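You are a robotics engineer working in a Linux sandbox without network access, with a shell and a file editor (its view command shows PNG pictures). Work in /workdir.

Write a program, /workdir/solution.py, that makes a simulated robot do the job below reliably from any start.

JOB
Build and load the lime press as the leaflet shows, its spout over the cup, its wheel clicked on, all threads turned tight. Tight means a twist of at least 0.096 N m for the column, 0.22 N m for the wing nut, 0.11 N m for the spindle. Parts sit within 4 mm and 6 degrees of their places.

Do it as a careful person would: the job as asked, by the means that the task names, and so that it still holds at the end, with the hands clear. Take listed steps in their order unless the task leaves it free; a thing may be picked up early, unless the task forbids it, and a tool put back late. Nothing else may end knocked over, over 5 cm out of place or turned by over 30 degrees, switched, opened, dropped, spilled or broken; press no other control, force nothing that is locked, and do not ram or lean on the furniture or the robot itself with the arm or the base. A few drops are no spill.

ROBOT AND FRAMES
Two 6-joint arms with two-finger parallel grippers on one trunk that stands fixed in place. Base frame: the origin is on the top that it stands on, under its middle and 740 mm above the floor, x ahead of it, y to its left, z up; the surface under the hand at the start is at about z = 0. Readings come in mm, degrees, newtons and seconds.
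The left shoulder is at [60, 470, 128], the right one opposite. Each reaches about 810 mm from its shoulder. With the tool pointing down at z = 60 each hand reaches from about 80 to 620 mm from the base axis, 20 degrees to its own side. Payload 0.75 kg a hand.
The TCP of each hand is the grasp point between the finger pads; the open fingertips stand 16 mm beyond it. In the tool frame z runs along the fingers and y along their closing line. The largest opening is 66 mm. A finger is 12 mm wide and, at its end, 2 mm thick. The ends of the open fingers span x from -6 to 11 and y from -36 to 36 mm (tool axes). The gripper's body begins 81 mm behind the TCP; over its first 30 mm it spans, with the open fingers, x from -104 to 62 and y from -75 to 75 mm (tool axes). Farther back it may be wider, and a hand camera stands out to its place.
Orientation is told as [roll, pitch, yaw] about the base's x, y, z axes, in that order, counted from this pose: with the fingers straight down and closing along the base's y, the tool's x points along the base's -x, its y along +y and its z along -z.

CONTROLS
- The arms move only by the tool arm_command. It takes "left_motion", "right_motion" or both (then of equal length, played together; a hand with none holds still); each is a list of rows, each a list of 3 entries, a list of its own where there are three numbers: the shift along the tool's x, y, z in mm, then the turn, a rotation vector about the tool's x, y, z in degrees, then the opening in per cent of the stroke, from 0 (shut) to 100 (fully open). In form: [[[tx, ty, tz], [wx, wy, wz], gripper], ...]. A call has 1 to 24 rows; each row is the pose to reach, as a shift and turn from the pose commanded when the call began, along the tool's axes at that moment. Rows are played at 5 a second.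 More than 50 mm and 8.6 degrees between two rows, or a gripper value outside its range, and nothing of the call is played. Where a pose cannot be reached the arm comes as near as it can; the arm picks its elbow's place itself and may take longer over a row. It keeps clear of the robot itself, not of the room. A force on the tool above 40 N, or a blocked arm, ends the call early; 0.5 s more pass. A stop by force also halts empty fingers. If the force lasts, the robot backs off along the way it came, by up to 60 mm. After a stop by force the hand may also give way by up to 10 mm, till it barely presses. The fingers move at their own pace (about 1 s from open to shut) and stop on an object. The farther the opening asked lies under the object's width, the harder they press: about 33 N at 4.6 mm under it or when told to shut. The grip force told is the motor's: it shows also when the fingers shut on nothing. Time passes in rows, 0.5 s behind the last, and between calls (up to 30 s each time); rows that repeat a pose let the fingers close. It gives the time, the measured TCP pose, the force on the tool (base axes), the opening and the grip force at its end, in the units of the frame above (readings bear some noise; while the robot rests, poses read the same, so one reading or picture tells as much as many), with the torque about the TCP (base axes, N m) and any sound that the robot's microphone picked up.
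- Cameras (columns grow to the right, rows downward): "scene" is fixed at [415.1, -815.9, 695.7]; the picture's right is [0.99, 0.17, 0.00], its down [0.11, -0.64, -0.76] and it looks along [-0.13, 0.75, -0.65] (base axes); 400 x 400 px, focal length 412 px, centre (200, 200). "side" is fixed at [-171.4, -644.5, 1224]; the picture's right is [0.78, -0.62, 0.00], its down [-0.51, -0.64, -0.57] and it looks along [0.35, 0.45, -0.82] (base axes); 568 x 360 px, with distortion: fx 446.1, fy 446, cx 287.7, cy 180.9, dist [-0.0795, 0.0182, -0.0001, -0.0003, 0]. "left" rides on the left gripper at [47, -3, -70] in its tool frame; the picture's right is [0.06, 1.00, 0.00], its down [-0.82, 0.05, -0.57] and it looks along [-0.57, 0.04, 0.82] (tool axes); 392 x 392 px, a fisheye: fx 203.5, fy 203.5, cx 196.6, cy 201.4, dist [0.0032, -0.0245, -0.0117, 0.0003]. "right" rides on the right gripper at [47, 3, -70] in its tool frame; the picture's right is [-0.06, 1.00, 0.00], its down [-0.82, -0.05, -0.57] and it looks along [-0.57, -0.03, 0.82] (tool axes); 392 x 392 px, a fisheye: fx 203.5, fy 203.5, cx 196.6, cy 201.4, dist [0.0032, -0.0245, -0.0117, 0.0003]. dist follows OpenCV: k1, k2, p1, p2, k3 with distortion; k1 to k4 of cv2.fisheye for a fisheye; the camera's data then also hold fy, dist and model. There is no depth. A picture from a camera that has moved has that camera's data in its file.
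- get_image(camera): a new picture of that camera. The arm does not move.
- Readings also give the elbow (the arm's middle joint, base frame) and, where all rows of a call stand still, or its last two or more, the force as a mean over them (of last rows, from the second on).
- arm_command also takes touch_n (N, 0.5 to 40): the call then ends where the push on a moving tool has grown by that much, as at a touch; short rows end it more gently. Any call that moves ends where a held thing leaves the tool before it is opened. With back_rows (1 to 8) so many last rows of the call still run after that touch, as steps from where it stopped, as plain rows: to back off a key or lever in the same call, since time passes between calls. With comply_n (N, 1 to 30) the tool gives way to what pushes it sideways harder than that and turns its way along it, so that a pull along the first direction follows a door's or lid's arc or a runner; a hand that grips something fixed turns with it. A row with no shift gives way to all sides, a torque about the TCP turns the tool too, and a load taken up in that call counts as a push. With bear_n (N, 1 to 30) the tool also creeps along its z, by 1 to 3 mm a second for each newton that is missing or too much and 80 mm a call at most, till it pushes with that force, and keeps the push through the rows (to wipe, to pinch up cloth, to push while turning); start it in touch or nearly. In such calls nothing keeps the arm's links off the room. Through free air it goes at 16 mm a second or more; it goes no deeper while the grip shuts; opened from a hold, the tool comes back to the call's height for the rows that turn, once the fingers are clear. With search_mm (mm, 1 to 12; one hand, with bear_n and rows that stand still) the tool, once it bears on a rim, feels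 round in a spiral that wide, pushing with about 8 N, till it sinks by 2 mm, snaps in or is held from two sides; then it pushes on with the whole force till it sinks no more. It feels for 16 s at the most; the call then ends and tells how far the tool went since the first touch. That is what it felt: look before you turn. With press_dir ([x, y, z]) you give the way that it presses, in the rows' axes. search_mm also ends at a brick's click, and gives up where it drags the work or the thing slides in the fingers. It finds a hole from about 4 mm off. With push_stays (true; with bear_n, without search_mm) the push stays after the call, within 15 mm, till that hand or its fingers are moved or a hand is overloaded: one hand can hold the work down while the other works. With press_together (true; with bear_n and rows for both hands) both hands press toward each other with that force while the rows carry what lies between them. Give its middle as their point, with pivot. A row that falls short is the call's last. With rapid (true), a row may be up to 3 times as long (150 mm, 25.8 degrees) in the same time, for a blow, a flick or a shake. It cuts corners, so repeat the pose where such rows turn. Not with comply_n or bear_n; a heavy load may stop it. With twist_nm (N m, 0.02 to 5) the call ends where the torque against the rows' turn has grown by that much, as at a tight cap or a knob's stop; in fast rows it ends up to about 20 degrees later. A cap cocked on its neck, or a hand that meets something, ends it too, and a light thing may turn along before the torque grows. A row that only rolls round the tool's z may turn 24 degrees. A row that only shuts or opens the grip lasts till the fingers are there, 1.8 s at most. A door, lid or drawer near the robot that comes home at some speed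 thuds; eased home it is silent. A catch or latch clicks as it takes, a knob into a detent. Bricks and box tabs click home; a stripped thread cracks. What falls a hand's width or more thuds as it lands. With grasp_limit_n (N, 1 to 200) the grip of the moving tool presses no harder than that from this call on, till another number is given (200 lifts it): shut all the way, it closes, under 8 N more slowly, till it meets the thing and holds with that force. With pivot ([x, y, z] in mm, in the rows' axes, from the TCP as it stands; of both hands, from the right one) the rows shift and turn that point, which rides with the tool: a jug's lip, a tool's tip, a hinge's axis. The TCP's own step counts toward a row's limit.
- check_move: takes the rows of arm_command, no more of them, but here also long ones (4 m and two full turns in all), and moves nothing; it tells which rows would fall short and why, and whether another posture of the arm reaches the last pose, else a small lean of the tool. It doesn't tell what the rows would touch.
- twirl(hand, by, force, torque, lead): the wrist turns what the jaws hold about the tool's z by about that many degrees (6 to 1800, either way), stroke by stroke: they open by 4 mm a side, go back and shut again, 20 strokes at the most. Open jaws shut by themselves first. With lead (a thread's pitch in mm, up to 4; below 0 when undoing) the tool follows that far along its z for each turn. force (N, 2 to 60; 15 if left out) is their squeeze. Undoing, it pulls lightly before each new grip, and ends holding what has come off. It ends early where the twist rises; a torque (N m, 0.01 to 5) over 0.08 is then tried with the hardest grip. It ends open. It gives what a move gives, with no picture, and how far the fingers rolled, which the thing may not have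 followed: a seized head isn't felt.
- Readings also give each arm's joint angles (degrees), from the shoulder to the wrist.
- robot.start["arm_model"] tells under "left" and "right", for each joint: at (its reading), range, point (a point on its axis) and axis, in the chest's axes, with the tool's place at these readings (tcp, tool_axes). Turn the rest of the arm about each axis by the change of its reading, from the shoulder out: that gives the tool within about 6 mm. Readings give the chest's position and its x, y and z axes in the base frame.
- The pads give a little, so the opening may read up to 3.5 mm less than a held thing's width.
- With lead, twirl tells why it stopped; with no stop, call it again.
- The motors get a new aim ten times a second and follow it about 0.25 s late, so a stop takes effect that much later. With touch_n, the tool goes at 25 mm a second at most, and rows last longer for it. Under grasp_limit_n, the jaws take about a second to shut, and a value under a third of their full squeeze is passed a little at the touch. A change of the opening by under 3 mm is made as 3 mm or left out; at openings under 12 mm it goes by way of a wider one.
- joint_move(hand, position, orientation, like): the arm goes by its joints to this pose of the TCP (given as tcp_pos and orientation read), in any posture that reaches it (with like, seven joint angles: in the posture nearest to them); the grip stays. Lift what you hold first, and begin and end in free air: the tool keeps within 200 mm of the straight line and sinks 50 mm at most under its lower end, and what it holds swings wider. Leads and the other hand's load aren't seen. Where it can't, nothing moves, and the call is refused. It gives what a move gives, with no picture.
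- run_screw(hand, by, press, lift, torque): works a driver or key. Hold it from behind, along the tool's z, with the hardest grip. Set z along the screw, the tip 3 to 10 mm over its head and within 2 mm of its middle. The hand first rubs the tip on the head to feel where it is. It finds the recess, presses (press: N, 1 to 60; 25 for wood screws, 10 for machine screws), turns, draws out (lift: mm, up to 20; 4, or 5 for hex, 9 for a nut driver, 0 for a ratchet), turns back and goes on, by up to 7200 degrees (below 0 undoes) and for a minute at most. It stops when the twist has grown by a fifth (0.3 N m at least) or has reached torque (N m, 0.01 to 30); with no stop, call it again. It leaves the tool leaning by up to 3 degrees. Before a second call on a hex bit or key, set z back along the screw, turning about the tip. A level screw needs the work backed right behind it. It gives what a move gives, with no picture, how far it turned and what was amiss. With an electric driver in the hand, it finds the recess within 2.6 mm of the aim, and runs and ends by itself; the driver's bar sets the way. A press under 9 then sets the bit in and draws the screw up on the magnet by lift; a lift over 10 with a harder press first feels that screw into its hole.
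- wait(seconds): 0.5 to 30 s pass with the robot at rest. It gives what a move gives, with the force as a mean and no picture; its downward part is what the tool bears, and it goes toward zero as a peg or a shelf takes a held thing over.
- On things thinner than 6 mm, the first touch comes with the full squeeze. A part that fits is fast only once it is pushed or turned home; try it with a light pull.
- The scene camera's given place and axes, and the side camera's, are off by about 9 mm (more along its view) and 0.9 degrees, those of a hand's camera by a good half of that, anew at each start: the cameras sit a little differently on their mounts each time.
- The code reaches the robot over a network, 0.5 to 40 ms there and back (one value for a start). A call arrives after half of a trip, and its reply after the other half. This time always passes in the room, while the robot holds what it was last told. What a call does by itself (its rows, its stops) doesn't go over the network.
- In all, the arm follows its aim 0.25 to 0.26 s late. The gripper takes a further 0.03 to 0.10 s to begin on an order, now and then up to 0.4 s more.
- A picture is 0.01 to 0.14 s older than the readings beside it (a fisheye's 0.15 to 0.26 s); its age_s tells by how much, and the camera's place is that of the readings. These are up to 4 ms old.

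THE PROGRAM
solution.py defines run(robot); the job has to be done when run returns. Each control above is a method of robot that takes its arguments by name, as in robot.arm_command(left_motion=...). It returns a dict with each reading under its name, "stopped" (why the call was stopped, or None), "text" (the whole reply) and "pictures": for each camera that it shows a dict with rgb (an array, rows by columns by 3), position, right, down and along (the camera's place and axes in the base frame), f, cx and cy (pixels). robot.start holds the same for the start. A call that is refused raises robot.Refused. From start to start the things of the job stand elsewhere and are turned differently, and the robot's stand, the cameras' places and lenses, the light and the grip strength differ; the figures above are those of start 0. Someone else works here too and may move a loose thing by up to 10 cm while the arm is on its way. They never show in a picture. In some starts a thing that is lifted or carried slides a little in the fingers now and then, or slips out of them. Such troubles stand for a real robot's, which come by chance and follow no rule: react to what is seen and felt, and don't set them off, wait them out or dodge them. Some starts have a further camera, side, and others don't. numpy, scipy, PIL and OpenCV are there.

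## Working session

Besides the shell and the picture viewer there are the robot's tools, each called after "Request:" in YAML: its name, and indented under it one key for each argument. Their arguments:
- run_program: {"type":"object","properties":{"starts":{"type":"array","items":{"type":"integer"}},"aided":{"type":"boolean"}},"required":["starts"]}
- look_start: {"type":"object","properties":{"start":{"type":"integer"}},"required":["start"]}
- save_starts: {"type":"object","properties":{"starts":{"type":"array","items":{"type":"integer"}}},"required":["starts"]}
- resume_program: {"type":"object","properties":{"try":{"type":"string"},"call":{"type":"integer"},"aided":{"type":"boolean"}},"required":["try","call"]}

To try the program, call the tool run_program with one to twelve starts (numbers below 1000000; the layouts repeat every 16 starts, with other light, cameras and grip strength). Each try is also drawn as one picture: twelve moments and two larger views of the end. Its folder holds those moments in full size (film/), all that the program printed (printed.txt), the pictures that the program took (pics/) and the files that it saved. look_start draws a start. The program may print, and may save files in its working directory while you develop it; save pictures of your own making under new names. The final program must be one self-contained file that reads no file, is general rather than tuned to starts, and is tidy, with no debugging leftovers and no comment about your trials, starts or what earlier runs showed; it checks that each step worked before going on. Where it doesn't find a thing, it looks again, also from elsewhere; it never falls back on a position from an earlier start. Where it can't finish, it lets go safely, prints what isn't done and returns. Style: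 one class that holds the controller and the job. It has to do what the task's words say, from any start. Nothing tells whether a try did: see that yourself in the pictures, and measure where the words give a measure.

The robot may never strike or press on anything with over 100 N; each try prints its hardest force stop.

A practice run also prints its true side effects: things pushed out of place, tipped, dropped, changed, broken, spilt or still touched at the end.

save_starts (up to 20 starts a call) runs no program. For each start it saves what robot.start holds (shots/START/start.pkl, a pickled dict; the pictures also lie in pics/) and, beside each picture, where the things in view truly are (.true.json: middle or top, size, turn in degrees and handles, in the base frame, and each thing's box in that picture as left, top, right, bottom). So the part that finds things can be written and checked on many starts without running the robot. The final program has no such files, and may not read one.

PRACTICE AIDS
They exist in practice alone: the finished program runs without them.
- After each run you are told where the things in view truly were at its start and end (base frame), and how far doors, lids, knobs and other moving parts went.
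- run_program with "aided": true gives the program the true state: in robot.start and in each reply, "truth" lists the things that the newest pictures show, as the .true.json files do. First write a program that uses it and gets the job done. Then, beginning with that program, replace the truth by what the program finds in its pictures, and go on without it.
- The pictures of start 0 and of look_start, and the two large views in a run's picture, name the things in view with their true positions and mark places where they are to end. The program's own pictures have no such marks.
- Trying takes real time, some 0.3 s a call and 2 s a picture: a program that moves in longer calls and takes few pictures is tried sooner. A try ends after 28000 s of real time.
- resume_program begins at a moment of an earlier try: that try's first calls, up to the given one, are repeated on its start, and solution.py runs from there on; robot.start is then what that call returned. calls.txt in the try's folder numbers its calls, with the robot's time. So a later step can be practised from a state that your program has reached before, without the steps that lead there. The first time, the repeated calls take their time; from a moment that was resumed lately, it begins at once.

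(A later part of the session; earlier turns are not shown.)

```bash
cd /workdir && cat src/m_motion.py src/n_sight.py src/o_stock.py
```

```text
class Trouble(Exception):
    """A step has not come out as it should."""


class Missing(Trouble):
    """A part is nowhere to be seen."""


ARM_DOUBT = np.array([1.2, 0.7, 0.7, 2, 2, 2, 4, 4, 5, 0.5, 0.5, 0.5])
POSTURE_DOUBT = 0.1
STOCK = ("crossbar", "column", "column", "cup", "lime", "lime", "plunger", "wheel", "disc", "pan", "basket", "nut", "nut",
         "washer", "washer", "spindle")


class LimePress:
    def __init__(self, robot):
        self.robot = robot
        self.reply = robot.start
        self.arms = {}
        for index, hand in enumerate(HANDS):
            picture = robot.start["pictures"][hand]
            left, _, right = np.linalg.svd(np.array([picture[key] for key in ("right", "down", "along")]).T)
            self.arms[hand] = Data(
                name=hand, side=1 - 2 * index, errors=slice(12 * index, 12 * index + 12),
                shoulder=np.round(robot.start["chest position"]) + robot.start["arm_model"][hand]["point"][1],
                lens=Data(f=picture["f"], centre=np.array([picture["cx"], picture["cy"]]), dist=picture["dist"]),
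                mount=inverse(self.read_pose(hand)) @ pose(picture["position"], left @ right),
                play=np.zeros(6), white=None, local=np.zeros(6), opening=OPEN, load=None, hold=None, grip=None)
        self.errors = np.zeros(27)
        self.doubt = np.diag(np.r_[ARM_DOUBT, ARM_DOUBT, 15, 15, 4] ** 2)
        self.base_guess = self.busy = None
        self.drift = np.eye(4)
        self.clicked = self.started = False
        self.boards, self.parts = {}, []

    # ------------------------------------------------------------ where the arms are

    def read_pose(self, hand):
        roll, pitch, yaw = self.reply[hand + "_orientation"]
        return pose(self.reply[hand + "_tcp_pos"], turn(Z * yaw) @ turn(Y * pitch) @ turn(X * roll) @ DOWN)

    def read_joints(self, arm):
        return joints_for(arm.shoulder, self.read_pose(arm.name))

    def offsets(self, arm):
        return self.errors[arm.errors][:6] + arm.local

    def joints(self, arm):
        return self.read_joints(arm) + self.offsets(arm)

    def tool(self, arm):
        return forward(arm.shoulder, self.joints(arm))

    def width(self, arm):
        return self.reply[arm.name + "_grip_width"]

    def base(self, errors=None):
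        x, y, yaw = (self.errors if errors is None else errors)[24:]
        return nudged(self.base_guess, np.array([x, y, 0, 0, 0, yaw]))

    def press(self):
        """The frame of the base, drifted to where the last look at the crossbar has shown it."""
        return self.drift @ self.base()

    def pressed(self, arm):
        """Whether the force on the tool is more than the joints' friction feigns."""
        return norm(self.reply[arm.name + "_ft_force"]) > 14

    # ------------------------------------------------------------ moving

    def send(self, arm, rows, **options):
        rows = [[row[:3, 3].tolist(), turn_vector(row[:3, :3]).tolist(), arm.opening / OPEN * 100] for row in rows]
        self.reply = self.robot.arm_command(**{arm.name + "_motion": rows}, **options)
        self.clicked |= any(sound in str(self.reply.get("heard")) for sound in ("snap", "click"))
        if arm.load and (self.width(arm) < arm.grip.width - 4.5 or "left the tool" in str(self.reply["stopped"])):
            self.lose(arm)
        return not self.reply["stopped"] and "out of reach" not in self.reply["text"]

    def lose(self, arm):
        """Notes that the load has fallen: back to where it came from, onto its seat or somewhere under the hand."""
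        part, middle = arm.load, place(self.tool(arm) @ arm.hold, arm.load.shape.middle)
        part.hints = [frame for frame in (part.source, self.goal(part)) if norm(place(frame, part.shape.middle) - middle) < 60]
        part.frame, part.fallen = pose([*middle[:2], 5]), True
        arm.load = arm.hold = None
        arm.play = -sag(arm.shoulder, self.read_joints(arm))
        raise Trouble(f"the {part.kind} has slipped out of the fingers")

    def run_joints(self, arm, track, contact=False, **options):
        """Follows joint angles, leading each joint by its sag and by the play that friction causes."""
        last, play = self.read_joints(arm), arm.play
        aims = [forward(arm.shoulder, last + sag(arm.shoulder, last) + play)]
        limit = 3 if options.get("rapid") else 1
        for q in np.array(track) - self.offsets(arm):
            play = play + (np.sign(q - last) * JOINT_PLAY - play) * ramp(np.abs(q - last), 0.015, 0.045)
            last, aim = q, q + sag(arm.shoulder, q) + play
            before = aims[-1]
            step = difference(forward(arm.shoulder, aim), before)
            count = int(max(norm(step[:3]) / 49, norm(step[3:]) / 8.4) / limit) + 1
            aims += [nudged(before, step * (index + 1) / count) for index in range(count)]
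        for first in range(0, len(aims) - 1, 24):
            arrived = self.send(arm, [inverse(aims[first]) @ row for row in aims[first + 1:first + 25]], **options)
            if not arrived:
                break
        now = self.read_joints(arm)
        lead = aim - now - sag(arm.shoulder, now)
        if not arrived:
            arm.play = -sag(arm.shoulder, now) if self.reply["stopped"] else np.zeros(6)
        else:
            arm.play = lead if contact or self.pressed(arm) else np.clip(lead, -1.15 * JOINT_PLAY, 1.15 * JOINT_PLAY)
        return arrived

    def paced(self, arm, joints_at, pace, ease=True):
        """Rows along a way, none longer than pace, the last ones shorter."""
        samples = [forward(arm.shoulder, joints_at(part)) for part in np.linspace(0, 1, 9)]
        steps = np.array([difference(b, a) for a, b in zip(samples, samples[1:])])
        count = 8 * max(np.linalg.norm(steps[:, :3], axis=1).max() / pace,
                        np.linalg.norm(steps[:, 3:], axis=1).max() / min(15.0, pace / 3))
        parts = list(np.linspace(0, 1, int(count) + 2)[1:])
        if ease:
            parts[-1:] = [1 - 0.4 / len(parts), 1 - 0.12 / len(parts), 1]
        return [joints_at(part) for part in parts]

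    def slide(self, arm, goal, pace=20.0, **options):
        """Moves the tool on a straight line."""
        start = self.tool(arm)
        step = difference(goal, start)
        track = self.paced(arm, lambda part: joints_for(arm.shoulder, nudged(start, step * part)), pace)
        return self.run_joints(arm, track, **options)

    def grip(self, arm, width, **options):
        arm.opening = float(np.clip(width, 0, OPEN))
        self.send(arm, [np.eye(4)], **options)

    # ------------------------------------------------------------ finding a way

    def furniture(self):
        """The mast, the boards and the base with the leaflet behind it, each as (frame, solids), its flat plate first."""
        found = [(np.eye(4), MAST)] + [(board.frame, board.shape.solids) for board in self.boards.values()]
        return found + ([] if self.base_guess is None else [(self.base(), BASE.solids + LEAFLET.solids)])

    def placed(self, without=()):
        return [(part.frame, part.shape.solids) for part in self.parts
                if part.frame is not None and not any(part is other for other in without)]

    def obstacles(self, without=()):
        return self.furniture() + self.placed(without)

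    def clearance(self, arm, q, obstacles, carried):
        """The room around the hand, the forearm and the carried points (tool axes) at these joint angles."""
        elbow, wrist, _, tool = arm_frames(arm.shoulder, q)
        points = place(tool, np.vstack([HAND_POINTS, carried]))
        forearm = np.linspace(wrist, elbow, 20) - Z * 32
        beside, above = np.linalg.norm(points[:, :2] - arm.shoulder[:2], axis=1) - 100, points[:, 2] - 80
        own = min(np.hypot(beside.clip(0), above.clip(0)).min() - 5, distance_to_link(points, arm.shoulder, elbow) - 35)
        return min(distance_to(obstacles, np.vstack([points, forearm])), points[:, 2].min(), own)

    def allowed(self, arm, tool):
        """Asks the robot whether it lets the arm come so near to its own body."""
        if norm((tool[:3, 3] - arm.shoulder)[:2]) > 330:
            return True
        q = joints_for(arm.shoulder, tool) - self.offsets(arm)
        row = inverse(self.read_pose(arm.name)) @ forward(arm.shoulder, q + sag(arm.shoulder, q))
        rows = [[row[:3, 3].tolist(), turn_vector(row[:3, :3]).tolist(), 100]]
        return "no clear posture" not in self.robot.check_move(**{arm.name + "_motion": rows})["text"]

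    def carried_points(self, arm):
        points = finger_points(self.width(arm))
        return np.vstack([points, place(arm.hold, surface_points(arm.load.shape.solids))]) if arm.load else points

    def raised(self, arm, frame, height, pull):
        """Joint angles for a pose lifted to a height and pulled towards the shoulder, as far as the reach demands."""
        inward = unit((arm.shoulder - frame[:3, 3]) * [1, 1, 0])
        pull = min(pull, max(0.0, norm((arm.shoulder - frame[:3, 3])[:2]) - 280))
        frame = moved(frame, Z * max(0.0, height - frame[2, 3]) + inward * pull)
        for _ in range(20):
            if norm(frame[:3, 3] - HAND_LENGTH * frame[:3, 2] - arm.shoulder) < 597:
                break
            frame = moved(frame, inward * 8)
        return np.clip(joints_for(arm.shoulder, frame), *JOINT_LIMITS)

    def span(self, arm, a, b):
        """The length of the way between two postures."""
        return max(norm(forward(arm.shoulder, a)[:3, 3] - forward(arm.shoulder, b)[:3, 3]), 2.5 * np.abs(a - b).max())

    def find_route(self, arm, goal):
        """The postures along the shortest arch that leaves room all round; if none does, the best one is bent until it does."""
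        obstacles, carried = self.obstacles([arm.load]), self.carried_points(arm)
        ends = [self.joints(arm), joints_for(arm.shoulder, goal)]
        frames = [forward(arm.shoulder, q) for q in ends]
        wanted = [min(30.0, self.clearance(arm, q, obstacles, carried)) - 1.5 for q in ends]

        def spans(route):
            return [self.span(arm, a, b) for a, b in zip(route, route[1:])]

        def cost_of(route, bound):
            total = cost = sum(spans(route))
            for a, b, span, gone in zip(route, route[1:], spans(route), np.cumsum([0] + spans(route))):
                count = int(span / 14) + 1
                for part in (np.arange(count) + 0.5) / count:
                    if cost >= bound:
                        return cost
                    at = gone + part * span
                    need = min(30.0, wanted[0] + 0.15 * at, wanted[1] + 0.15 * (total - at))
                    room = self.clearance(arm, a + part * (b - a), obstacles, carried)
                    cost += 0.5 * max(0.0, need - room) ** 2 + 3000 * (room < min(4.0, need))
            return cost

        arches = [[ends[0], *(self.raised(arm, frame, height, pull) for frame in frames), ends[1]] for pull in (0, 70, 160)
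                  for height in min(frame[2, 3] for frame in frames) + np.array([20, 50, 90, 130, 180, 240])]
        routes, best, least = sorted([ends] + arches, key=lambda route: sum(spans(route))), None, np.inf
        chance = np.random.default_rng(int(self.reply["time"]))
        for index in range(300):
            if index < len(routes):
                route = routes[index]
            elif least > sum(spans(best)) + 400:
                bends = best[1:-1] or ends
                route = [ends[0], *(np.clip(q + chance.normal(0, chance.choice([0, 3, 8]), 6), *JOINT_LIMITS) for q in bends), ends[1]]
            else:
                break
            cost = cost_of(route, least)
            if cost < least:
                best, least = route, cost
        if least > 3000:
            raise Trouble(f"the {arm.name} arm finds no free way")
        return best

    def travel(self, arm, goal, pace=48.0):
        """Takes the hand to a pose, round all that is in the way."""
        if self.busy not in (None, arm):
            self.park(self.busy)
        self.busy, arm.local = arm, np.zeros(6)
        route, track = self.find_route(arm, goal), []
        for a, b in zip(route, route[1:]):
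            if b is route[-1] or self.span(arm, a, b) > 1:
                track += self.paced(arm, lambda part: a + part * (b - a), pace, ease=b is route[-1])
        if not self.run_joints(arm, track, rapid=True) and norm(self.tool(arm)[:3, 3] - goal[:3, 3]) > 12:
            raise Trouble(f"the {arm.name} arm has been stopped on its way")

    def facing(self, arm, azimuth, radius, height, lean=0.0, roll=0.0):
        """A pose given from the arm's shoulder, with the azimuth counted towards the other arm."""
        yaw = -arm.side * azimuth
        position = arm.shoulder * [1, 1, 0] + turn(Z * yaw) @ [radius, 0, height]
        return pose(position, tool_axes(yaw + roll, lean))

    def park(self, arm):
        self.travel(arm, self.facing(arm, 10, 270, 230))
        self.busy = None

    # ------------------------------------------------------------ looking

    def look(self, arm):
        self.reply = self.robot.wait(seconds=0.5)
        rgb = self.robot.get_image(camera=arm.name)["pictures"][arm.name]["rgb"]
        view = Data(arm=arm, lens=arm.lens, rgb=rgb, image=colour_image(rgb), joints=self.read_joints(arm),
                    width=self.width(arm), local=arm.local)
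        return self.aligned(view)

    def camera(self, view, errors, local):
        own = errors[view.arm.errors]
        return forward(view.arm.shoulder, view.joints + own[:6] + local) @ nudged(view.arm.mount, own[6:])

    def aligned(self, view):
        """Brings a view's camera pose and the mask of its own gripper up to date."""
        view.camera = self.camera(view, self.errors, view.local)
        view.mount = nudged(view.arm.mount, self.errors[view.arm.errors][6:])
        view.blocked = grown(gripper_mask(view.lens, view.mount, view.width, view.rgb.shape[:2]), 3)
        return view

    def learn_mount(self, arm, views):
        """Finds how the camera sits on the gripper from the outlines of the fingers."""
        sights = [Data(lens=arm.lens, image=dark_image(view.rgb), blocked=0 * view.blocked,
                       edges=lambda eye, width=view.width: finger_edges(width)) for view in views]
        prior = np.diag(ARM_DOUBT[6:] ** -2)
        result = fit(sights, lambda x: [inverse(nudged(arm.mount, x))] * len(views), prior, (30, 20, 12, 6, 3, 2))
        if result.support > 0.4:
            own = slice(arm.errors.start + 6, arm.errors.stop)
            self.errors[own] = result.x
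            self.doubt[own, own] = np.linalg.inv(result.information) + np.diag([0.2, 0.2, 0.5, 0.1, 0.1, 0.1]) ** 2

    def learn_from_base(self, view, reaches=(6, 4, 2.5), hiding=()):
        """Refines the errors of the arm and the place of the base from the base's edges in a view.

        Tells whether the base has been found, or None if too little of it shows.
        """
        blocked = self.aligned(view).blocked.copy()
        for frame, solids in hiding:
            paint(blocked, view.lens, inverse(view.camera) @ frame, solids)
        information = np.eye(33) / POSTURE_DOUBT ** 2
        information[:27, :27] = np.linalg.inv(self.doubt)

        def frames_of(x):
            errors = self.errors + x[:27]
            return [inverse(self.camera(view, errors, x[27:])) @ self.base(errors)]

        sight = Data(lens=view.lens, image=red_image(view.rgb), blocked=grown(blocked, 3), edges=base_edges)
        result = fit([sight], frames_of, information, reaches)
        if result.count < 30 or result.support < 0.45:
            return False if result.count > 60 and result.support < 0.3 else None
        self.errors = self.errors + result.x[:27]
        self.doubt = np.linalg.inv(result.information)[:27, :27]
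        view.local = result.x[27:]
        self.aligned(view)
        self.follow_base()
        return True

    def follow_base(self):
        for part in self.parts:
            if part.seat is not None:
                part.frame = self.press() @ part.seat

    def survey(self, arm, shift=0):
        """Views of the arm's half of the table."""
        views = []
        for azimuth, radius, lean in ((48, 440, 8), (46, 290, 0), (14, 290, 0), (20, 440, 5)):
            with contextlib.suppress(Trouble):
                self.travel(arm, self.facing(arm, azimuth + shift, radius, 245, lean))
                views.append(self.look(arm))
        return views

    def look_round(self, shift):
        return [view for arm in self.arms.values() for view in self.survey(arm, shift)]

    def viewpoint(self, target, yaw, lean, distance):
        """The tool pose that shows a point at this distance from the camera, clear of the fingers."""
        axes = tool_axes(yaw, lean)
        return pose(target - axes @ ([47, 0, -70] + distance * unit([-0.3, 0, 1])), axes)

    def calibrate(self):
        """Looks the table over, finds the base and learns from it how far the arms' readings are off."""
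        left, right = self.arms.values()
        views = []
        for arm in (left, right):
            own = self.survey(arm)
            self.learn_mount(arm, own)
            arm.white = white_of([self.aligned(view) for view in own])
            views += own
        self.place_base(views)
        for arm in (right, left):
            for roll, lean, distance in ((0, 12, 300), (55, 10, 280), (0, 30, 300)):
                views.append(self.view_base(arm, roll, lean, distance, 225))
            self.park(arm)
        for view in views[:8]:
            self.learn_from_base(view, (10, 6, 4, 2.5))
        return [self.aligned(view) for view in views]

    def find_base_again(self, arm):
        """Looks at the base from farther off and, where it has been moved, takes up its new place."""
        views, self.drift = [], np.eye(4)
        self.doubt[24:, 24:] += np.diag([10, 10, 4]) ** 2
        for roll in (0, 40, -40):
            views.append(self.view_base(arm, roll, 15, 330, 280))
            if sum(bool(view.fitted) for view in views) > 1:
                return
        before = self.base_guess, self.errors.copy(), self.doubt.copy()
        with contextlib.suppress(Trouble):
            self.place_base(views)
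            if sum(bool(self.learn_from_base(view, (22, 14, 8, 5, 3, 2.5), self.in_view())) for view in views) > 1:
                return
        self.base_guess, self.errors, self.doubt = before
        self.follow_base()

    def place_base(self, views):
        """Takes a first guess of the base's place from its red plate."""
        patch = find_patch(views, "red", PLATE_TOP, 4)
        if patch is None:
            raise Trouble("the base is not to be seen")
        self.base_guess = pose(patch[:3, 3], turn(Z * wrap(heading(patch[:3, 1]), 180)))
        self.errors[24:], self.doubt[24:], self.doubt[:, 24:] = 0, 0, 0
        self.doubt[24:, 24:] = np.diag([15, 15, 4]) ** 2

    def view_base(self, arm, roll, lean, distance, lowest):
        middle = place(self.base(), [0, 0, PLATE_TOP])
        azimuth = heading(middle - arm.shoulder)
        goal = self.viewpoint(middle, azimuth - arm.side * roll, lean, distance)
        goal = moved(goal, Z * max(0.0, lowest - goal[2, 3]))
        while reach_to_spare(arm.shoulder, goal) < 5 and norm((goal[:3, 3] - arm.shoulder)[:2]) > 350:
            goal = moved(goal, turn(Z * azimuth) @ X * -10)
        self.travel(arm, goal)
        view = self.look(arm)
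        view.fitted = self.learn_from_base(view, (22, 14, 8, 5, 3, 2.5), self.in_view() if self.started else ())
        return view

    # ------------------------------------------------------------ finding the parts

    def take_stock(self, views):
        """Notes where the boards and all parts lie."""
        for kind, form, closing in (("board", BOARD, 4), ("tray", TRAY, 11)):
            patch = find_patch(views, form.cue, 10, closing, self.is_free)
            if patch is not None:
                guesses = [patch @ pose(rotation=turn(Z * yaw)) for yaw in (0, 90, 180, 270)]
                fits = [fit_part(form, guess, best_views(form, guess, views, 4), (10, 10, 0.3, 0.1, 0.1, 4),
                                 (12, 8, 4, 2.5), 0.25) for guess in guesses]
                self.boards[kind] = Data(frame=max(fits, key=lambda result: result.support).frame, shape=form)
        for kind in STOCK:
            part = Data(kind=kind, shape=SHAPES[kind], frame=None, site=None, seat=None, source=None, hints=None,
                        misses=[], failures=[], fallen=False, attempt=0)
            self.parts.append(part)
            part.frame = next(iter(self.spot(part, views)), None)

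    def is_free(self, point, part=None):
        """Whether a loose part may lie here: not under the leaflet, within the press or within another part."""
        x, y, _ = place(inverse(self.base()), point)
        others = self.placed([part]) + [(self.base(), BASE.solids[1:] if part and part.fallen else BASE.solids)]
        return (not (x > 186 and abs(y) < 212 + 35 * (x > 200)) and distance_to(others, point[None]) > 3
                and all(norm(point[:2] - arm.shoulder[:2]) > 105 for arm in self.arms.values())
                and point[0] > (-50 if self.started else 70) and abs(point[1]) < 590 and norm(point[:2]) > 70
                and not (part and sum(norm(point - miss) < 15 for miss in part.misses) > 1))

    def spot(self, part, views):
        """The free places at which the views may show a part, the likeliest first."""
        if not views:
            return []
        form = part.shape
        known = self.placed([part]) + [(self.base(), (BASE.solids[1:] if part.fallen and form.cue != "red" else BASE.solids) + LEAFLET.solids)]
        if form.cue == "steel" and "board" in self.boards:
            known.append((self.boards["board"].frame, BOARD.solids))
        tilts = (form.lies,) if part.kind == "spindle" else (0, form.lies) if form.lies and (part.fallen or part.kind == "nut") else (0,)
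        levels = (5, 20) if part.fallen else (20,) if part.kind == "washer" else (5,)
        found = sightings(form, views, tilts, levels, lambda point: self.is_free(point, part), self.floors(), known)
        frames = [entry.frame for entry in found]
        if part.kind == "column" and "tray" in self.boards:
            stands = [pose(point) for point in place(self.boards["tray"].frame, COLUMN_PLACES)]
            frames = [frame for frame in stands if self.is_free(place(frame, form.middle), part)] + frames
        return frames
```

```bash
cd /workdir && cat src/p_hand.py
```

```text
    # ------------------------------------------------------------ taking and carrying

    def room_at(self, arm, goal, obstacles, carried):
        """The room round the hand at a pose, or less than none where the arm cannot take that pose."""
        if reach_to_spare(arm.shoulder, goal) < 2:
            return -1.0
        return self.clearance(arm, joints_for(arm.shoulder, goal), obstacles, carried)

    def look_at(self, arm, part, earlier=(), farther=0):
        """Takes a close view of a part, from a direction unlike those of the earlier views."""
        target = place(part.frame, part.shape.middle)
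        marks = place(part.frame, surface_points(part.shape.solids)[::3])
        azimuth, now = heading(target - arm.shoulder), self.joints(arm)
        obstacles, others, fingers = self.obstacles(), self.obstacles([part]), self.carried_points(arm)
        options = []
        for roll, lean, distance in itertools.product(range(-90, 91, 15), (-15, 0, 15, 30, 45), (0, 35, 80, 150)):
            goal = self.viewpoint(target, azimuth + roll, lean, 135 + part.shape.height / 2 + farther + distance)
            eye = place(goal, arm.mount[:3, 3])
            alike = sum(max(0.0, 50 - angle(eye - target, view.camera[:3, 3] - target)) for view in earlier)
            effort = 0.1 * np.abs(joints_for(arm.shoulder, goal) - now).max()
            options.append((0.3 * distance + 0.3 * abs(lean - 15) + 0.05 * abs(roll) + alike + effort, eye, goal))
        ranked = []
        for cost, eye, goal in sorted(options, key=lambda option: option[0]):
            if len(ranked) > 2 and cost > ranked[2][0]:
                break
            if self.room_at(arm, goal, obstacles, fingers) > 18:
                ranked.append((cost + 100 * (1 - clear_sight(marks, eye, others).mean()), goal))
                ranked.sort(key=lambda option: option[0])
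        for _, goal in ranked[:3]:
            with contextlib.suppress(Trouble):
                self.travel(arm, goal)
                return self.look(arm)
        raise Trouble(f"the {arm.name} hand gets no view of the {part.kind}")

    def close_views(self, part, arm=None, farther=0):
        """Two views of the place where a part is thought to be; none if the hand cannot get there."""
        arm, views = arm or self.nearest_arm(part.frame[:3, 3]), []
        with contextlib.suppress(Trouble):
            for _ in range(2):
                views.append(self.look_at(arm, part, views, farther))
        return views

    def leads(self, part):
        """Places at which a part may be, from ever wider looks."""
        if part.frame is not None:
            last = place(part.frame, part.shape.middle)
            yield from [part.frame] if part.hints is None else part.hints
            part.frame, part.fallen = pose([*last[:2], 5]), True
            yield from self.spot(part, self.close_views(part, farther=120))[:3]
        for shift in (0, 32, -30, 10):
            part.frame = None
            yield from self.spot(part, self.look_round(shift))[:4]
            part.fallen = True

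    def locate(self, part, arm=None):
        """Measures a loose part in two close views; where it is not there, looks for it nearby, then all over."""
        part.misses = []
        for part.frame in self.leads(part):
            for _ in range(2):
                views = self.close_views(part, arm)
                if views and self.measure(part, views):
                    part.misses, part.hints = [], None
                    return views
                part.misses.append(place(part.frame, part.shape.middle))
                arm = None
                if not self.glimpse(part, views):
                    break
        part.frame = None
        raise Missing(f"the {part.kind} is not to be found")

    def glimpse(self, part, views):
        """Tells whether views that were meant for one place show the part at another, and notes that one."""
        for part.frame in self.spot(part, views)[:2]:
            if self.measure(part, views):
                return True
        return False

    def nearest_arm(self, point):
        return min(self.arms.values(), key=lambda arm: norm(arm.shoulder - point))

    def measure(self, part, views):
        """Takes the pose of a part from close views, if they show it near where it is thought to be."""
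        result = rest_near(part.shape, part.frame, views, self.floors(), self.obstacles([part]))
        colour = colour_match(part.shape, result.frame, views)
        DEBUG and print("  measure", part.kind, place(result.frame, part.shape.middle), result.frame[:3, 2].round(2).tolist(), "support %.2f colour %.2f" % (result.support, colour))
        twins = [other.frame for other in self.parts if other.kind == part.kind and other is not part and other.frame is not None]
        poor = result.support < (0.35 if part.shape.rests else 0.42) or colour < (0.5 if part.kind == "nut" else 0.3)
        if poor or any(norm(place(twin - result.frame, part.shape.middle)) < 9 for twin in twins):
            return False
        part.frame = result.frame
        return True

    def strain(self, arm, tool, widths, uprights, slack=0.0):
        """What speaks against a pose of the hand: little room, little reach or a twisted wrist."""
        spare = reach_to_spare(arm.shoulder, tool)
        if spare + slack < 2:
            return np.inf
        q = joints_for(arm.shoulder, tool)
        fingers = distance_to(uprights, place(tool, np.vstack([finger_points(width) for width in widths])))
        hand = self.clearance(arm, q, uprights + self.floors(), np.zeros((0, 3))) if fingers + slack > 0.8 else -np.inf
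        if hand + slack < 5:
            return np.inf
        return (3 * max(0.0, 6 - fingers) + max(0.0, 20 - hand) + 0.5 * max(0.0, 20 - spare) + 0.04 * abs(q[5])
                + 0.06 * abs(q[3]))

    def floors(self):
        """The table, the boards and the base's plate."""
        return [(np.eye(4), [TABLE])] + [(frame, solids[:1]) for frame, solids in self.furniture()]

    def uprights(self, without):
        """All that stands on the floors, but for one part."""
        return [(frame, solids[1:]) for frame, solids in self.furniture()] + self.placed([without])

    def floor_under(self, point):
        """The height of the floor at a point."""
        return max(height for height in (0, 10, PLATE_TOP) if distance_to(self.floors(), np.array([[*point[:2], height - 1]])) < 0)

    def off_floor(self, tool, grip, floors):
        """The tool pose drawn back just so far that the fingertips clear the floor, or None if that is too far."""
        tips = np.vstack([finger_points(width) for width in (grip.opening, grip.width)])
        for back in np.arange(0, max(2.5, 0.7 * grip.depth), 0.8):
            drawn = tool @ pose(-Z * back)
            if distance_to(floors, place(drawn, tips)) > 0.6:
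                return drawn, back
        return None, np.inf

    def plan(self, part, goal=None, arms=None):
        """The best hand and grip to take a part from where it lies to a goal, or else to its site; None if there is none."""
        goals, lift = [goal], 24
        if goal is None:
            goals = [moved(self.goal(part), Z * part.site.release) @ spin for spin in self.turns_of(part)]
            lift = part.site.entry + 12 - part.site.release
        uprights, plans = self.uprights(part), []
        lowest = place(part.frame, surface_points(part.shape.solids))[:, 2].min()
        sunk = np.clip(lowest - self.floor_under(place(part.frame, part.shape.middle)), -5, 0)
        floors = [(moved(frame, Z * sunk), solids) for frame, solids in self.floors()]
        ledges = [(frame, solids) for frame, solids in floors if solids[0].high[2] + sunk > lowest + 5]
        for arm in arms or self.arms.values():
            ends = {}
            for grip in GRIPS[part.kind]:
                tool = part.frame @ grip.tool
                if tool[2, 2] > -0.55 or abs(tool[2, 1]) > 0.42 or reach_to_spare(arm.shoulder, tool) < 2:
                    continue
                tool, back = self.off_floor(tool, grip, floors)
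                if tool is None or min(reach_to_spare(arm.shoulder, each) for each in self.way_out(tool, grip)) < 0:
                    continue
                key = (grip.lean, grip.width) if len(goals) > 2 else id(grip)
                if key not in ends:
                    ends[key] = min(self.end_strain(arm, goal @ grip.tool, grip, lift, uprights) for goal in goals)
                cost = ends[key] + grip.cost + 4 * back * (not grip.low)
                cost += 250 * max(0.0, abs(tool[2, 1]) - 0.08) * (abs(grip.lean) > 45)
                cost += 12 * sum(arm is other and angle(grip.tool[:3, 2], failed.tool[:3, 2]) < 12 for other, failed in part.failures)
                if cost < np.inf:
                    cost += self.strain(arm, tool, (grip.opening, grip.width), uprights)
                    cost += 3 * max(0.0, 4 - distance_to(ledges, place(tool, finger_points(grip.opening))))
                    plans.append(Data(arm=arm, grip=grip, tool=tool, hold=inverse(tool) @ part.frame, cost=cost,
                                      touch=grip.low and back > 0))
        for plan in sorted((plan for plan in plans if plan.cost < np.inf), key=lambda plan: plan.cost)[:30]:
            if all(self.allowed(plan.arm, tool) for tool in (plan.tool, *self.way_out(plan.tool, plan.grip))):
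                return plan
        return None

    def way_out(self, tool, grip):
        """The poses in front of a grip and above it."""
        return tool @ pose(-Z * (22 + PAD[2] - place(inverse(grip.tool), grip.point)[2])), moved(tool, Z * 14)

    def end_strain(self, arm, tool, grip, lift, uprights, slack=0.0):
        """What speaks against setting a load down in this pose of the hand, coming from lift above it."""
        spare = min(reach_to_spare(arm.shoulder, each) for each in (moved(tool, Z * lift), tool @ pose(-Z * 20)))
        if spare + slack < 1 or abs(tool[2, 1]) > 0.45 or tool[2, 2] > 0.05 + 0.03 * slack:
            return np.inf
        return self.strain(arm, moved(tool, Z * 2), [grip.width + 4], uprights, slack) + 5 * max(0.0, 1 - spare) + 0.4 * max(0.0, 20 - spare)

    def settle(self, arm, goal, tolerance=0.8, pace=4.0):
        """Brings the tool to a pose and corrects what the joints' friction leaves over."""
        for _ in range(4):
            self.slide(arm, goal, pace)
            error = difference(self.tool(arm), goal)
            if (norm(error[:2]) < tolerance and abs(error[2]) < 1.8 * tolerance) or self.pressed(arm):
                break

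    def pick(self, part):
        """Takes up a part in such a way that it can be set in its place; lays it anew first if that helps."""
        for turns_left in (2, 1, 0):
            views = self.locate(part)
            plan = self.plan(part)
            cost = plan.cost if plan else np.inf
            if not (turns_left and cost > 45 and self.lay_anew(part, views, cost - 12)):
                break
        if plan is None:
            raise Trouble(f"no hand can take the {part.kind} to its place")
        return self.lift(self.grasp(part, plan, views))

    def grasp(self, part, plan, views):
        """Closes in on a part, takes a last look and grips it; gives the arm."""
        arm, grip, planned = plan.arm, plan.grip, part.frame
        DEBUG and print("  plan", part.kind, plan.arm.name, "lean", plan.grip.lean, "w", plan.grip.width, "cost %.0f" % plan.cost)
        if arm is not views[0].arm:
            views = self.locate(part, arm)
            shift = place(part.frame - planned, part.shape.middle)
            if norm(shift) > 15 or angle(part.frame[:3, 2], planned[:3, 2]) > 8:
                raise Trouble(f"the {part.kind} has been moved")
            if not part.shape.period or norm(difference(part.frame, planned)[3:]) > 10:
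                part.frame = moved(planned, shift)
        self.travel(arm, self.way_out(part.frame @ inverse(plan.hold), grip)[0])
        views, hiding = views + [self.look(arm)], self.obstacles([part])
        result = fit_part(part.shape, part.frame, views, (2, 2, 2, 1, 1, 2), (4, 2.5, 2), hiding=hiding)
        last = fit_part(part.shape, result.frame, views[-1:], (1, 1, 1, 0.5, 0.5, 1), (2.5, 2), hiding=hiding)
        DEBUG and print("  last look %.2f %.2f" % (result.support, last.support), difference(result.frame, part.frame), difference(last.frame, result.frame))
        if last.support < (0.15 if part.shape.rests else 0.25):
            part.failures.append((arm, grip))
            raise Trouble(f"the {part.kind} is not where it was seen")
        part.frame = last.frame
        goal = part.frame @ inverse(plan.hold)
        arm.opening = grip.opening
        self.slide(arm, goal @ pose(-Z * (norm(self.tool(arm)[:3, 3] - goal[:3, 3]) - 16)), 8)
        self.slide(arm, goal @ pose(-Z * 5), 8)
        self.settle(arm, goal, 1.0)
        if plan.touch:
            self.slide(arm, moved(goal, -Z * 3), 3)
        before = self.tool(arm)
        if (before - goal)[2, 3] < 4:
            self.grip(arm, 0, grasp_limit_n=grip.squeeze)
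        DEBUG and print("  grasp", difference(before, goal), "w", self.width(arm), "f", self.reply[arm.name + "_grip_force"], self.reply[arm.name + "_ft_force"])
        if not -4 < self.width(arm) - grip.width < 3:
            self.let_go(arm, grip.opening)
            part.failures.append((arm, grip))
            raise Trouble(f"the {part.kind} is not in the fingers")
        found = inverse(before) @ part.frame
        arm.load, arm.grip, part.seat, part.source = part, grip, None, part.frame
        arm.hold = swung(plan.hold, place(plan.hold, grip.point), Y * difference(found, plan.hold)[4])
        arm.hold = moved(arm.hold, place(found - arm.hold, grip.point) * [1, 0, 1])
        return arm

    def lift(self, arm):
        """Raises the load clear of what lies round it."""
        tool, points, obstacles = self.tool(arm), self.carried_points(arm), self.obstacles([arm.load])
        rise = next((rise for rise in range(14, 80, 6) if distance_to(obstacles, place(tool, points) + Z * rise) > 4), 14)
        self.slide(arm, moved(tool, Z * rise), 10)
        return arm

    def let_go(self, arm, opening, back=25):
        """Opens the fingers and draws them back."""
        if arm.load:
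            arm.load.frame = self.tool(arm) @ arm.hold
        arm.load = arm.hold = None
        self.grip(arm, opening, grasp_limit_n=200)
        self.slide(arm, self.tool(arm) @ pose(-Z * back), 12)

    def put_down(self, arm, frame):
        """Sets the load down where it can rest."""
        self.travel(arm, self.hold_at(arm, frame, 24), pace=36)
        self.slide(arm, self.hold_at(arm, frame, 6), 6)
        self.settle(arm, self.hold_at(arm, frame, 0.5), 1.2)
        self.let_go(arm, min(arm.grip.opening, arm.grip.width + 10))
        self.grip(arm, OPEN)

    def open_places(self, part, arm):
        """Points on the table or a board with room all round, those handiest for the arm first."""
        obstacles, places = self.uprights(part) + [(self.base(), BASE.solids)], []
        reach = max(norm(corner - part.shape.middle) for body in part.shape.solids for corner in body.corners)
        for azimuth, radius in itertools.product(range(-15, 70, 5), range(250, 440, 20)):
            point = self.facing(arm, azimuth, radius, 10)[:3, 3]
            levels = {self.floor_under(each) for each in circle(min(reach, 50) + 12, 0, point[:2], 12)}
            room = distance_to(obstacles, circle(reach, 15, point[:2], 16))
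            if len(levels) == 1 and room > 10 and abs(point[1]) < 500 and self.is_free(point + Z * 8, part):
                places.append((room - 0.1 * abs(radius - 340), np.r_[point[:2], levels.pop()]))
        return [point for _, point in sorted(places, key=lambda entry: -entry[0])]

    def lay_anew(self, part, views, limit):
        """Moves a part to a place from which it is easier to take on, if both moves cost no more than the limit."""
        source, arm, options = part.frame, views[0].arm, []
        for point, swing in itertools.product(self.open_places(part, arm)[:12:4], (0, 45, -45, 90, -90, 180)):
            part.frame = laid(part.shape, source, point, heading(point - arm.shoulder) + swing)
            onward = self.plan(part)
            options.append((onward.cost if onward else np.inf, part.frame))
        part.frame, plans = source, []
        for cost, goal in sorted(options, key=lambda option: option[0])[:10]:
            plan = cost <= limit and self.plan(part, goal)
            if plan and plan.cost <= limit:
                plans.append((min(cost, 150) + plan.cost, plan, goal))
        if plans:
            _, plan, goal = min(plans, key=lambda entry: entry[0])
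            self.put_down(self.lift(self.grasp(part, plan, views)), goal)
        return bool(plans)

    def check_hold(self, arm, view):
        """Sees how the load lies in the fingers."""
        part, tool = arm.load, self.tool(arm)
        axes = np.kron(np.eye(2), tool[:3, :3])
        lever = np.eye(6)
        lever[:3, 3:] = np.cross(np.eye(3), arm.hold[:3, :3] @ (part.shape.middle - arm.grip.point)).T * np.pi / 180
        doubt = axes @ lever @ np.diag([1.5, 0.5, 2] + ([2, 4, 2] if part.kind == "nut" else [0.7, 2, 0.7])) ** 2 @ lever.T @ axes.T
        doubt[5, 5] += 2.5 ** 2 * (part.shape.period == 360)
        result = fit_part(part.shape, tool @ arm.hold, [view], doubt, (8, 5, 3, 2))
        if result.support < 0.45:
            slips = itertools.product(range(-9, 10, 3), range(-9, 13, 3), range(-15, 16, 5))
            guesses = [tool @ moved(swung(arm.hold, place(arm.hold, arm.grip.point), Y * pitch), [x, 0, z]) for x, z, pitch in slips]
            fits = [fit_part(part.shape, guess, [view], doubt, (5, 3, 2)) for guess in best_shifts(part.shape, guesses, [view], (0, 0, 0))]
            result = max([result] + fits, key=lambda each: each.support + 0.06 * (each is result))
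        DEBUG and print("  hold %.2f" % result.support, result.count, difference(inverse(tool) @ result.frame, arm.hold))
        if result.support > 0.4:
            arm.hold = inverse(tool) @ result.frame
```

```bash
cd /workdir && cat src/q_set.py
```

```text
    # ------------------------------------------------------------ looking at the press

    def in_view(self, without=()):
        """The parts as they may hide others from a camera, those in the hands included."""
        for arm in self.arms.values():
            if arm.load:
                arm.load.frame = self.tool(arm) @ arm.hold
        return self.placed(without)

    def sight_base(self, view):
        """Takes up where the base stands now; tells whether that is near where it was, or None if it is hidden."""
        self.doubt[24:, 24:] += np.diag([0.8, 0.8, 0.3]) ** 2
        before = self.base()
        seen = self.learn_from_base(view, (8, 5, 3, 2.5), self.in_view())
        view.arm.local = view.local
        DEBUG and (seen is False or norm(difference(self.base(), before)) > 1) and print("  base", seen, difference(self.base(), before)[[0, 1, 5]])
        return seen

    def sight_crossbar(self, views):
        """Takes up where the views show the top of the press; tells whether they do."""
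        bar = next(part for part in self.parts if part.kind == "crossbar")
        fitted = [part for part in self.parts if part.seat is not None and part.site.high and part.kind in TOP_RIMS]
        form = crossbar_with([(part.kind, (inverse(bar.seat) @ part.seat)[:3, 3]) for part in fitted])
        hiding = self.in_view([bar, *fitted, *(part for part in self.parts if part.kind == "column")])
        expected = self.base() @ bar.seat
        fits = [fit_part(form, guess, views, (1.5, 1.5, 0.8, 0.2, 0.2, 1), (3, 2.5, 2), hiding=hiding)
                for guess in best_shifts(form, [expected], views, (7.5, 7.5, 0), hiding)]
        best = max(fits, key=lambda result: result.support - 0.015 * norm((result.frame - expected)[:3, 3]))
        DEBUG and (best.support < 0.42 or norm((best.frame - expected)[:2, 3]) > 2.5) and print("  bar %.2f" % best.support, best.count, difference(best.frame, expected)[[0, 1, 2, 5]])
        if best.support < 0.33:
            return False
        self.drift = best.frame @ inverse(expected)
        self.follow_base()
        return True

    def sight_site(self, arm, site):
        """Takes a look at a site; tells whether the base, and whether the top of the press, may be trusted."""
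        view = self.look(arm)
        seen = self.sight_base(view)
        if arm.load:
            self.check_hold(arm, view)
        return seen is not False, not site.high or self.sight_crossbar([view])

    def face(self, arm, site, pose_of):
        """Takes the hand to a pose over a site and makes sure that the site is where it is thought to be."""
        self.travel(arm, pose_of(), pace=36)
        if not all(self.sight_site(arm, site)):
            self.find_base_again(arm)
            self.travel(arm, pose_of(), pace=36)
            if not self.sight_site(arm, site)[1]:
                raise Trouble("the crossbar is not where it should be")

    # ------------------------------------------------------------ setting parts in their places

    def offset(self, part):
        """How far a seated part lies off the middle of its site, in the base's axes."""
        return np.zeros(3) if part is None or part.seat is None else (part.seat - part.site.at)[:3, 3] * [1, 1, 0]

    def goal(self, part):
        """Where a part is to rest: halfway between its site and the middle of the part that it lies in."""
        return self.press() @ moved(part.site.at, self.offset(part.site.on) / 2)

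    def seat(self, part, frame):
        part.frame, part.seat, part.fallen = frame, inverse(self.press()) @ frame, False

    def turns_of(self, part):
        period = 15 if part.kind == "nut" else part.shape.period or 15
        return [pose(rotation=turn(Z * yaw)) for yaw in range(0, 360, period)]

    def height(self, arm, goal):
        """How far the load is above a goal."""
        return place(self.tool(arm) @ arm.hold, arm.grip.point * [1, 1, 0])[2] - goal[2, 3]

    def hold_at(self, arm, goal, height, shift=np.zeros(3)):
        return moved(goal, shift + Z * height) @ inverse(arm.hold)

    def hover(self, arm):
        """Brings the load over its site and takes a look at both; gives its goal, turned as the hand likes it."""
        part, site = arm.load, arm.load.site
        for _ in range(3):
            uprights, before, spins = self.uprights(part), arm.hold, self.turns_of(part)
            strains = [self.end_strain(arm, self.hold_at(arm, self.goal(part) @ spin, site.release), arm.grip,
                                       site.entry + 12 - site.release, uprights, slack=4) for spin in spins]
            if min(strains) == np.inf:
                raise Trouble(f"the {part.kind} lies badly in the fingers")
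            spin = spins[np.argmin(strains)]
            self.face(arm, site, lambda: self.hold_at(arm, self.goal(part) @ spin, site.entry + 12))
            if norm(difference(arm.hold, before)[3:]) < 6:
                break
        return self.goal(part) @ spin

    def press_to(self, arm, goal, height, shift=np.zeros(3)):
        """Lowers the load towards a height; gives the height that it gets to."""
        start = self.height(arm, goal)
        heights = list(np.linspace(start, height, int(abs(start - height) / 3) + 2)[1:]) + [height]
        self.run_joints(arm, [joints_for(arm.shoulder, self.hold_at(arm, goal, h, shift)) for h in heights], contact=True)
        return self.height(arm, goal)

    def poke(self, arm, goal, shift):
        """Lowers the load onto its seat from just above; gives the height at which it comes to rest."""
        site = arm.load.site
        self.slide(arm, self.hold_at(arm, goal, site.entry + 7, shift), 5)
        self.settle(arm, self.hold_at(arm, goal, site.entry + 3, shift), max(0.6, site.step / 2.5))
        error = (self.tool(arm) @ arm.hold)[:3, 3] - goal[:3, 3]
        if norm((error - shift)[:2]) > 5:
            raise Trouble(f"the {arm.load.kind} cannot be brought over its place")
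        reached = self.press_to(arm, goal, max(site.entry - 6, -2.5), shift)
        if site.entry - 3 < reached < site.entry + 2 and (self.reply[arm.name + "_ft_force"][2] < 6 or site.push > 9):
            reached = self.press_to(arm, goal, max(site.entry - site.push, -site.push / 2), shift)
        DEBUG and print("  poke", shift[:2], "at", error, "reached %.1f of %.1f" % (reached, site.entry), self.reply[arm.name + "_ft_force"])
        return reached

    def feed(self, arm, goal):
        """Pokes the load at its seat, in widening rings, until it sinks past the entry; gives the shift that fits."""
        site = arm.load.site
        entry = site.entry if site.sink >= 3 else self.poke(arm, goal, unit(self.tool(arm)[:3, 1] * [1, 1, 0]) * 6)
        rings = [ring * site.step * turn(Z * (at + 30 * ring)) @ X for ring in (1, 2) for at in range(0, 360, 60 // ring)]
        for shift in [np.zeros(3)] + rings[:18 if arm.load.attempt else 6]:
            if self.poke(arm, goal, shift) < entry - site.sink:
                return shift
        self.slide(arm, self.hold_at(arm, goal, site.entry + 12), 5)
        raise Trouble(f"the {arm.load.kind} does not go into its place")

    def lower(self, arm, goal):
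        """Lowers the load from over its seat and lets go of it."""
        part, site = arm.load, arm.load.site
        if site.release >= site.entry:
            self.settle(arm, self.hold_at(arm, goal, site.entry + 3))
            self.settle(arm, self.hold_at(arm, goal, site.release))
        else:
            shift = self.feed(arm, goal)
            if self.height(arm, goal) > site.release + 1 and site.sink >= 3:
                self.press_to(arm, goal, site.release, shift)
        self.let_go(arm, min(arm.grip.opening, arm.grip.width + (4.5 if part.kind == "lime" else 9)))
        self.seat(part, moved(goal, Z * site.release * (part.kind in THREADS)))
        self.grip(arm, OPEN)

    def set_in(self, part):
        """Takes up a part, unless a hand holds it already, and sets it on its site."""
        arm = self.holder(part) or self.pick(part)
        self.lower(arm, self.hover(arm))

    def holder(self, part):
        return next((arm for arm in self.arms.values() if arm.load is part), None)

    def two_views(self, part):
        arm = self.busy or self.nearest_arm(part.frame[:3, 3])
        views = [self.look(arm)] if self.busy else []
        while len(views) < 2:
            views.append(self.look_at(arm, part, views))
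        return views

    def inspect(self, part, views):
        """Tells whether the views show a part on its seat; if they do not, it counts as loose again."""
        form, site = part.shape, part.site
        for view in views:
            self.sight_base(view)
        views = [self.aligned(view) for view in views]
        if site.high:
            self.sight_crossbar(views)
        goal, hiding = self.goal(part), self.in_view([part])
        rise = np.clip(part.frame[2, 3] - goal[2, 3], 0, site.release) * (part.kind in THREADS)
        guess = pose(goal[:3, 3] + Z * rise, turn(Z * heading(part.frame[:3, 0])))
        seated = refit(form, [guess], views, (site.slack[0] + 2, site.slack[0] + 2, 1), 0.4, hiding)
        if form.period == 360:
            seated = aim_spout(form, seated.frame, views, hiding)
        loose = refit(form, [guess], views, (7.5, 7.5, 12), 4, hiding)
        found = loose if 0.85 * loose.support > seated.support else seated
        offset = (inverse(self.press()) @ found.frame - site.at)[:3, 3] * [1, 1, 0]
        above, yaw = (found.frame - guess)[2, 3], heading(found.frame[:3, 0]) - heading(goal[:3, 0])
        errors = [max(norm(offset), norm(offset - self.offset(site.on))), above, -above, angle(found.frame[:3, 2], Z),
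                  abs(wrap(yaw)) * (form.period == 360)]
        DEBUG and print("  inspect", part.kind, "%.2f %.2f" % (seated.support, loose.support), offset[:2], np.array(errors))
        if found.support < 0.25 or (errors > site.slack * (1 + 0.12 * part.attempt)).any():
            part.frame, part.seat, part.fallen = found.frame, None, True
            return False
        offset *= min(1.0, site.play / (norm(offset) + 1e-6))
        self.seat(part, self.press() @ moved(site.at, offset + Z * rise) @ pose(rotation=turn(Z * yaw * (part.kind != "crossbar"))))
        return True

    def turns_up(self, part):
        """Tells whether a part that has given trouble rests on its seat after all."""
        if not part.fallen or self.holder(part):
            return False
        self.find_base_again(self.busy or self.nearest_arm(self.goal(part)[:3, 3]))
        views = self.locate(part)
        return norm((part.frame - self.goal(part))[:2, 3]) < 12 and self.inspect(part, views)

    def stack(self, part):
        """Sets a part in its place and sees that it sits there."""
        if not self.turns_up(part):
            if part.seat is None:
                self.set_in(part)
            if not self.inspect(part, self.two_views(part)):
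                raise Trouble(f"the {part.kind} does not sit in its place")

    def load(self, lime):
        """Lets a slice down into the basket and sees that it lies in the middle."""
        basket = lime.site.on
        if basket.seat is None:
            self.stack(basket)
        self.stack(lime)
        for _ in range(2 * (lime.attempt < 3)):
            if max(norm(self.offset(lime)), norm(self.offset(lime) - self.offset(basket))) > 2.7:
                self.centre(lime, basket)
                self.stack(basket)
                self.stack(lime)

    def centre(self, lime, basket):
        """Lifts the basket off the disc and pushes a slice to the middle with its wall."""
        plan = self.plan(basket, arms=[self.busy])
        if plan:
            arm = self.grasp(basket, plan, self.two_views(basket))
            goal, lift = pose(self.goal(basket)[:3, 3], turn(Z * heading(basket.frame[:3, 0]))), basket.site.entry + 4
            self.slide(arm, moved(self.tool(arm), Z * lift), 4)
            self.sight_site(arm, basket.site)
            goal[:3, 3] = self.goal(basket)[:3, 3]
            push = unit((goal - lime.frame)[:3, 3] * [1, 1, 0]) * LIME_ROOM
            self.settle(arm, self.hold_at(arm, goal, lift, 0.5 * push), 1.0, 2)
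            self.settle(arm, self.hold_at(arm, goal, lift, push), 0.7, 1)
            DEBUG and print("  centre", push, (self.tool(arm) @ arm.hold - goal)[:3, 3])
            self.lower(arm, goal)
```

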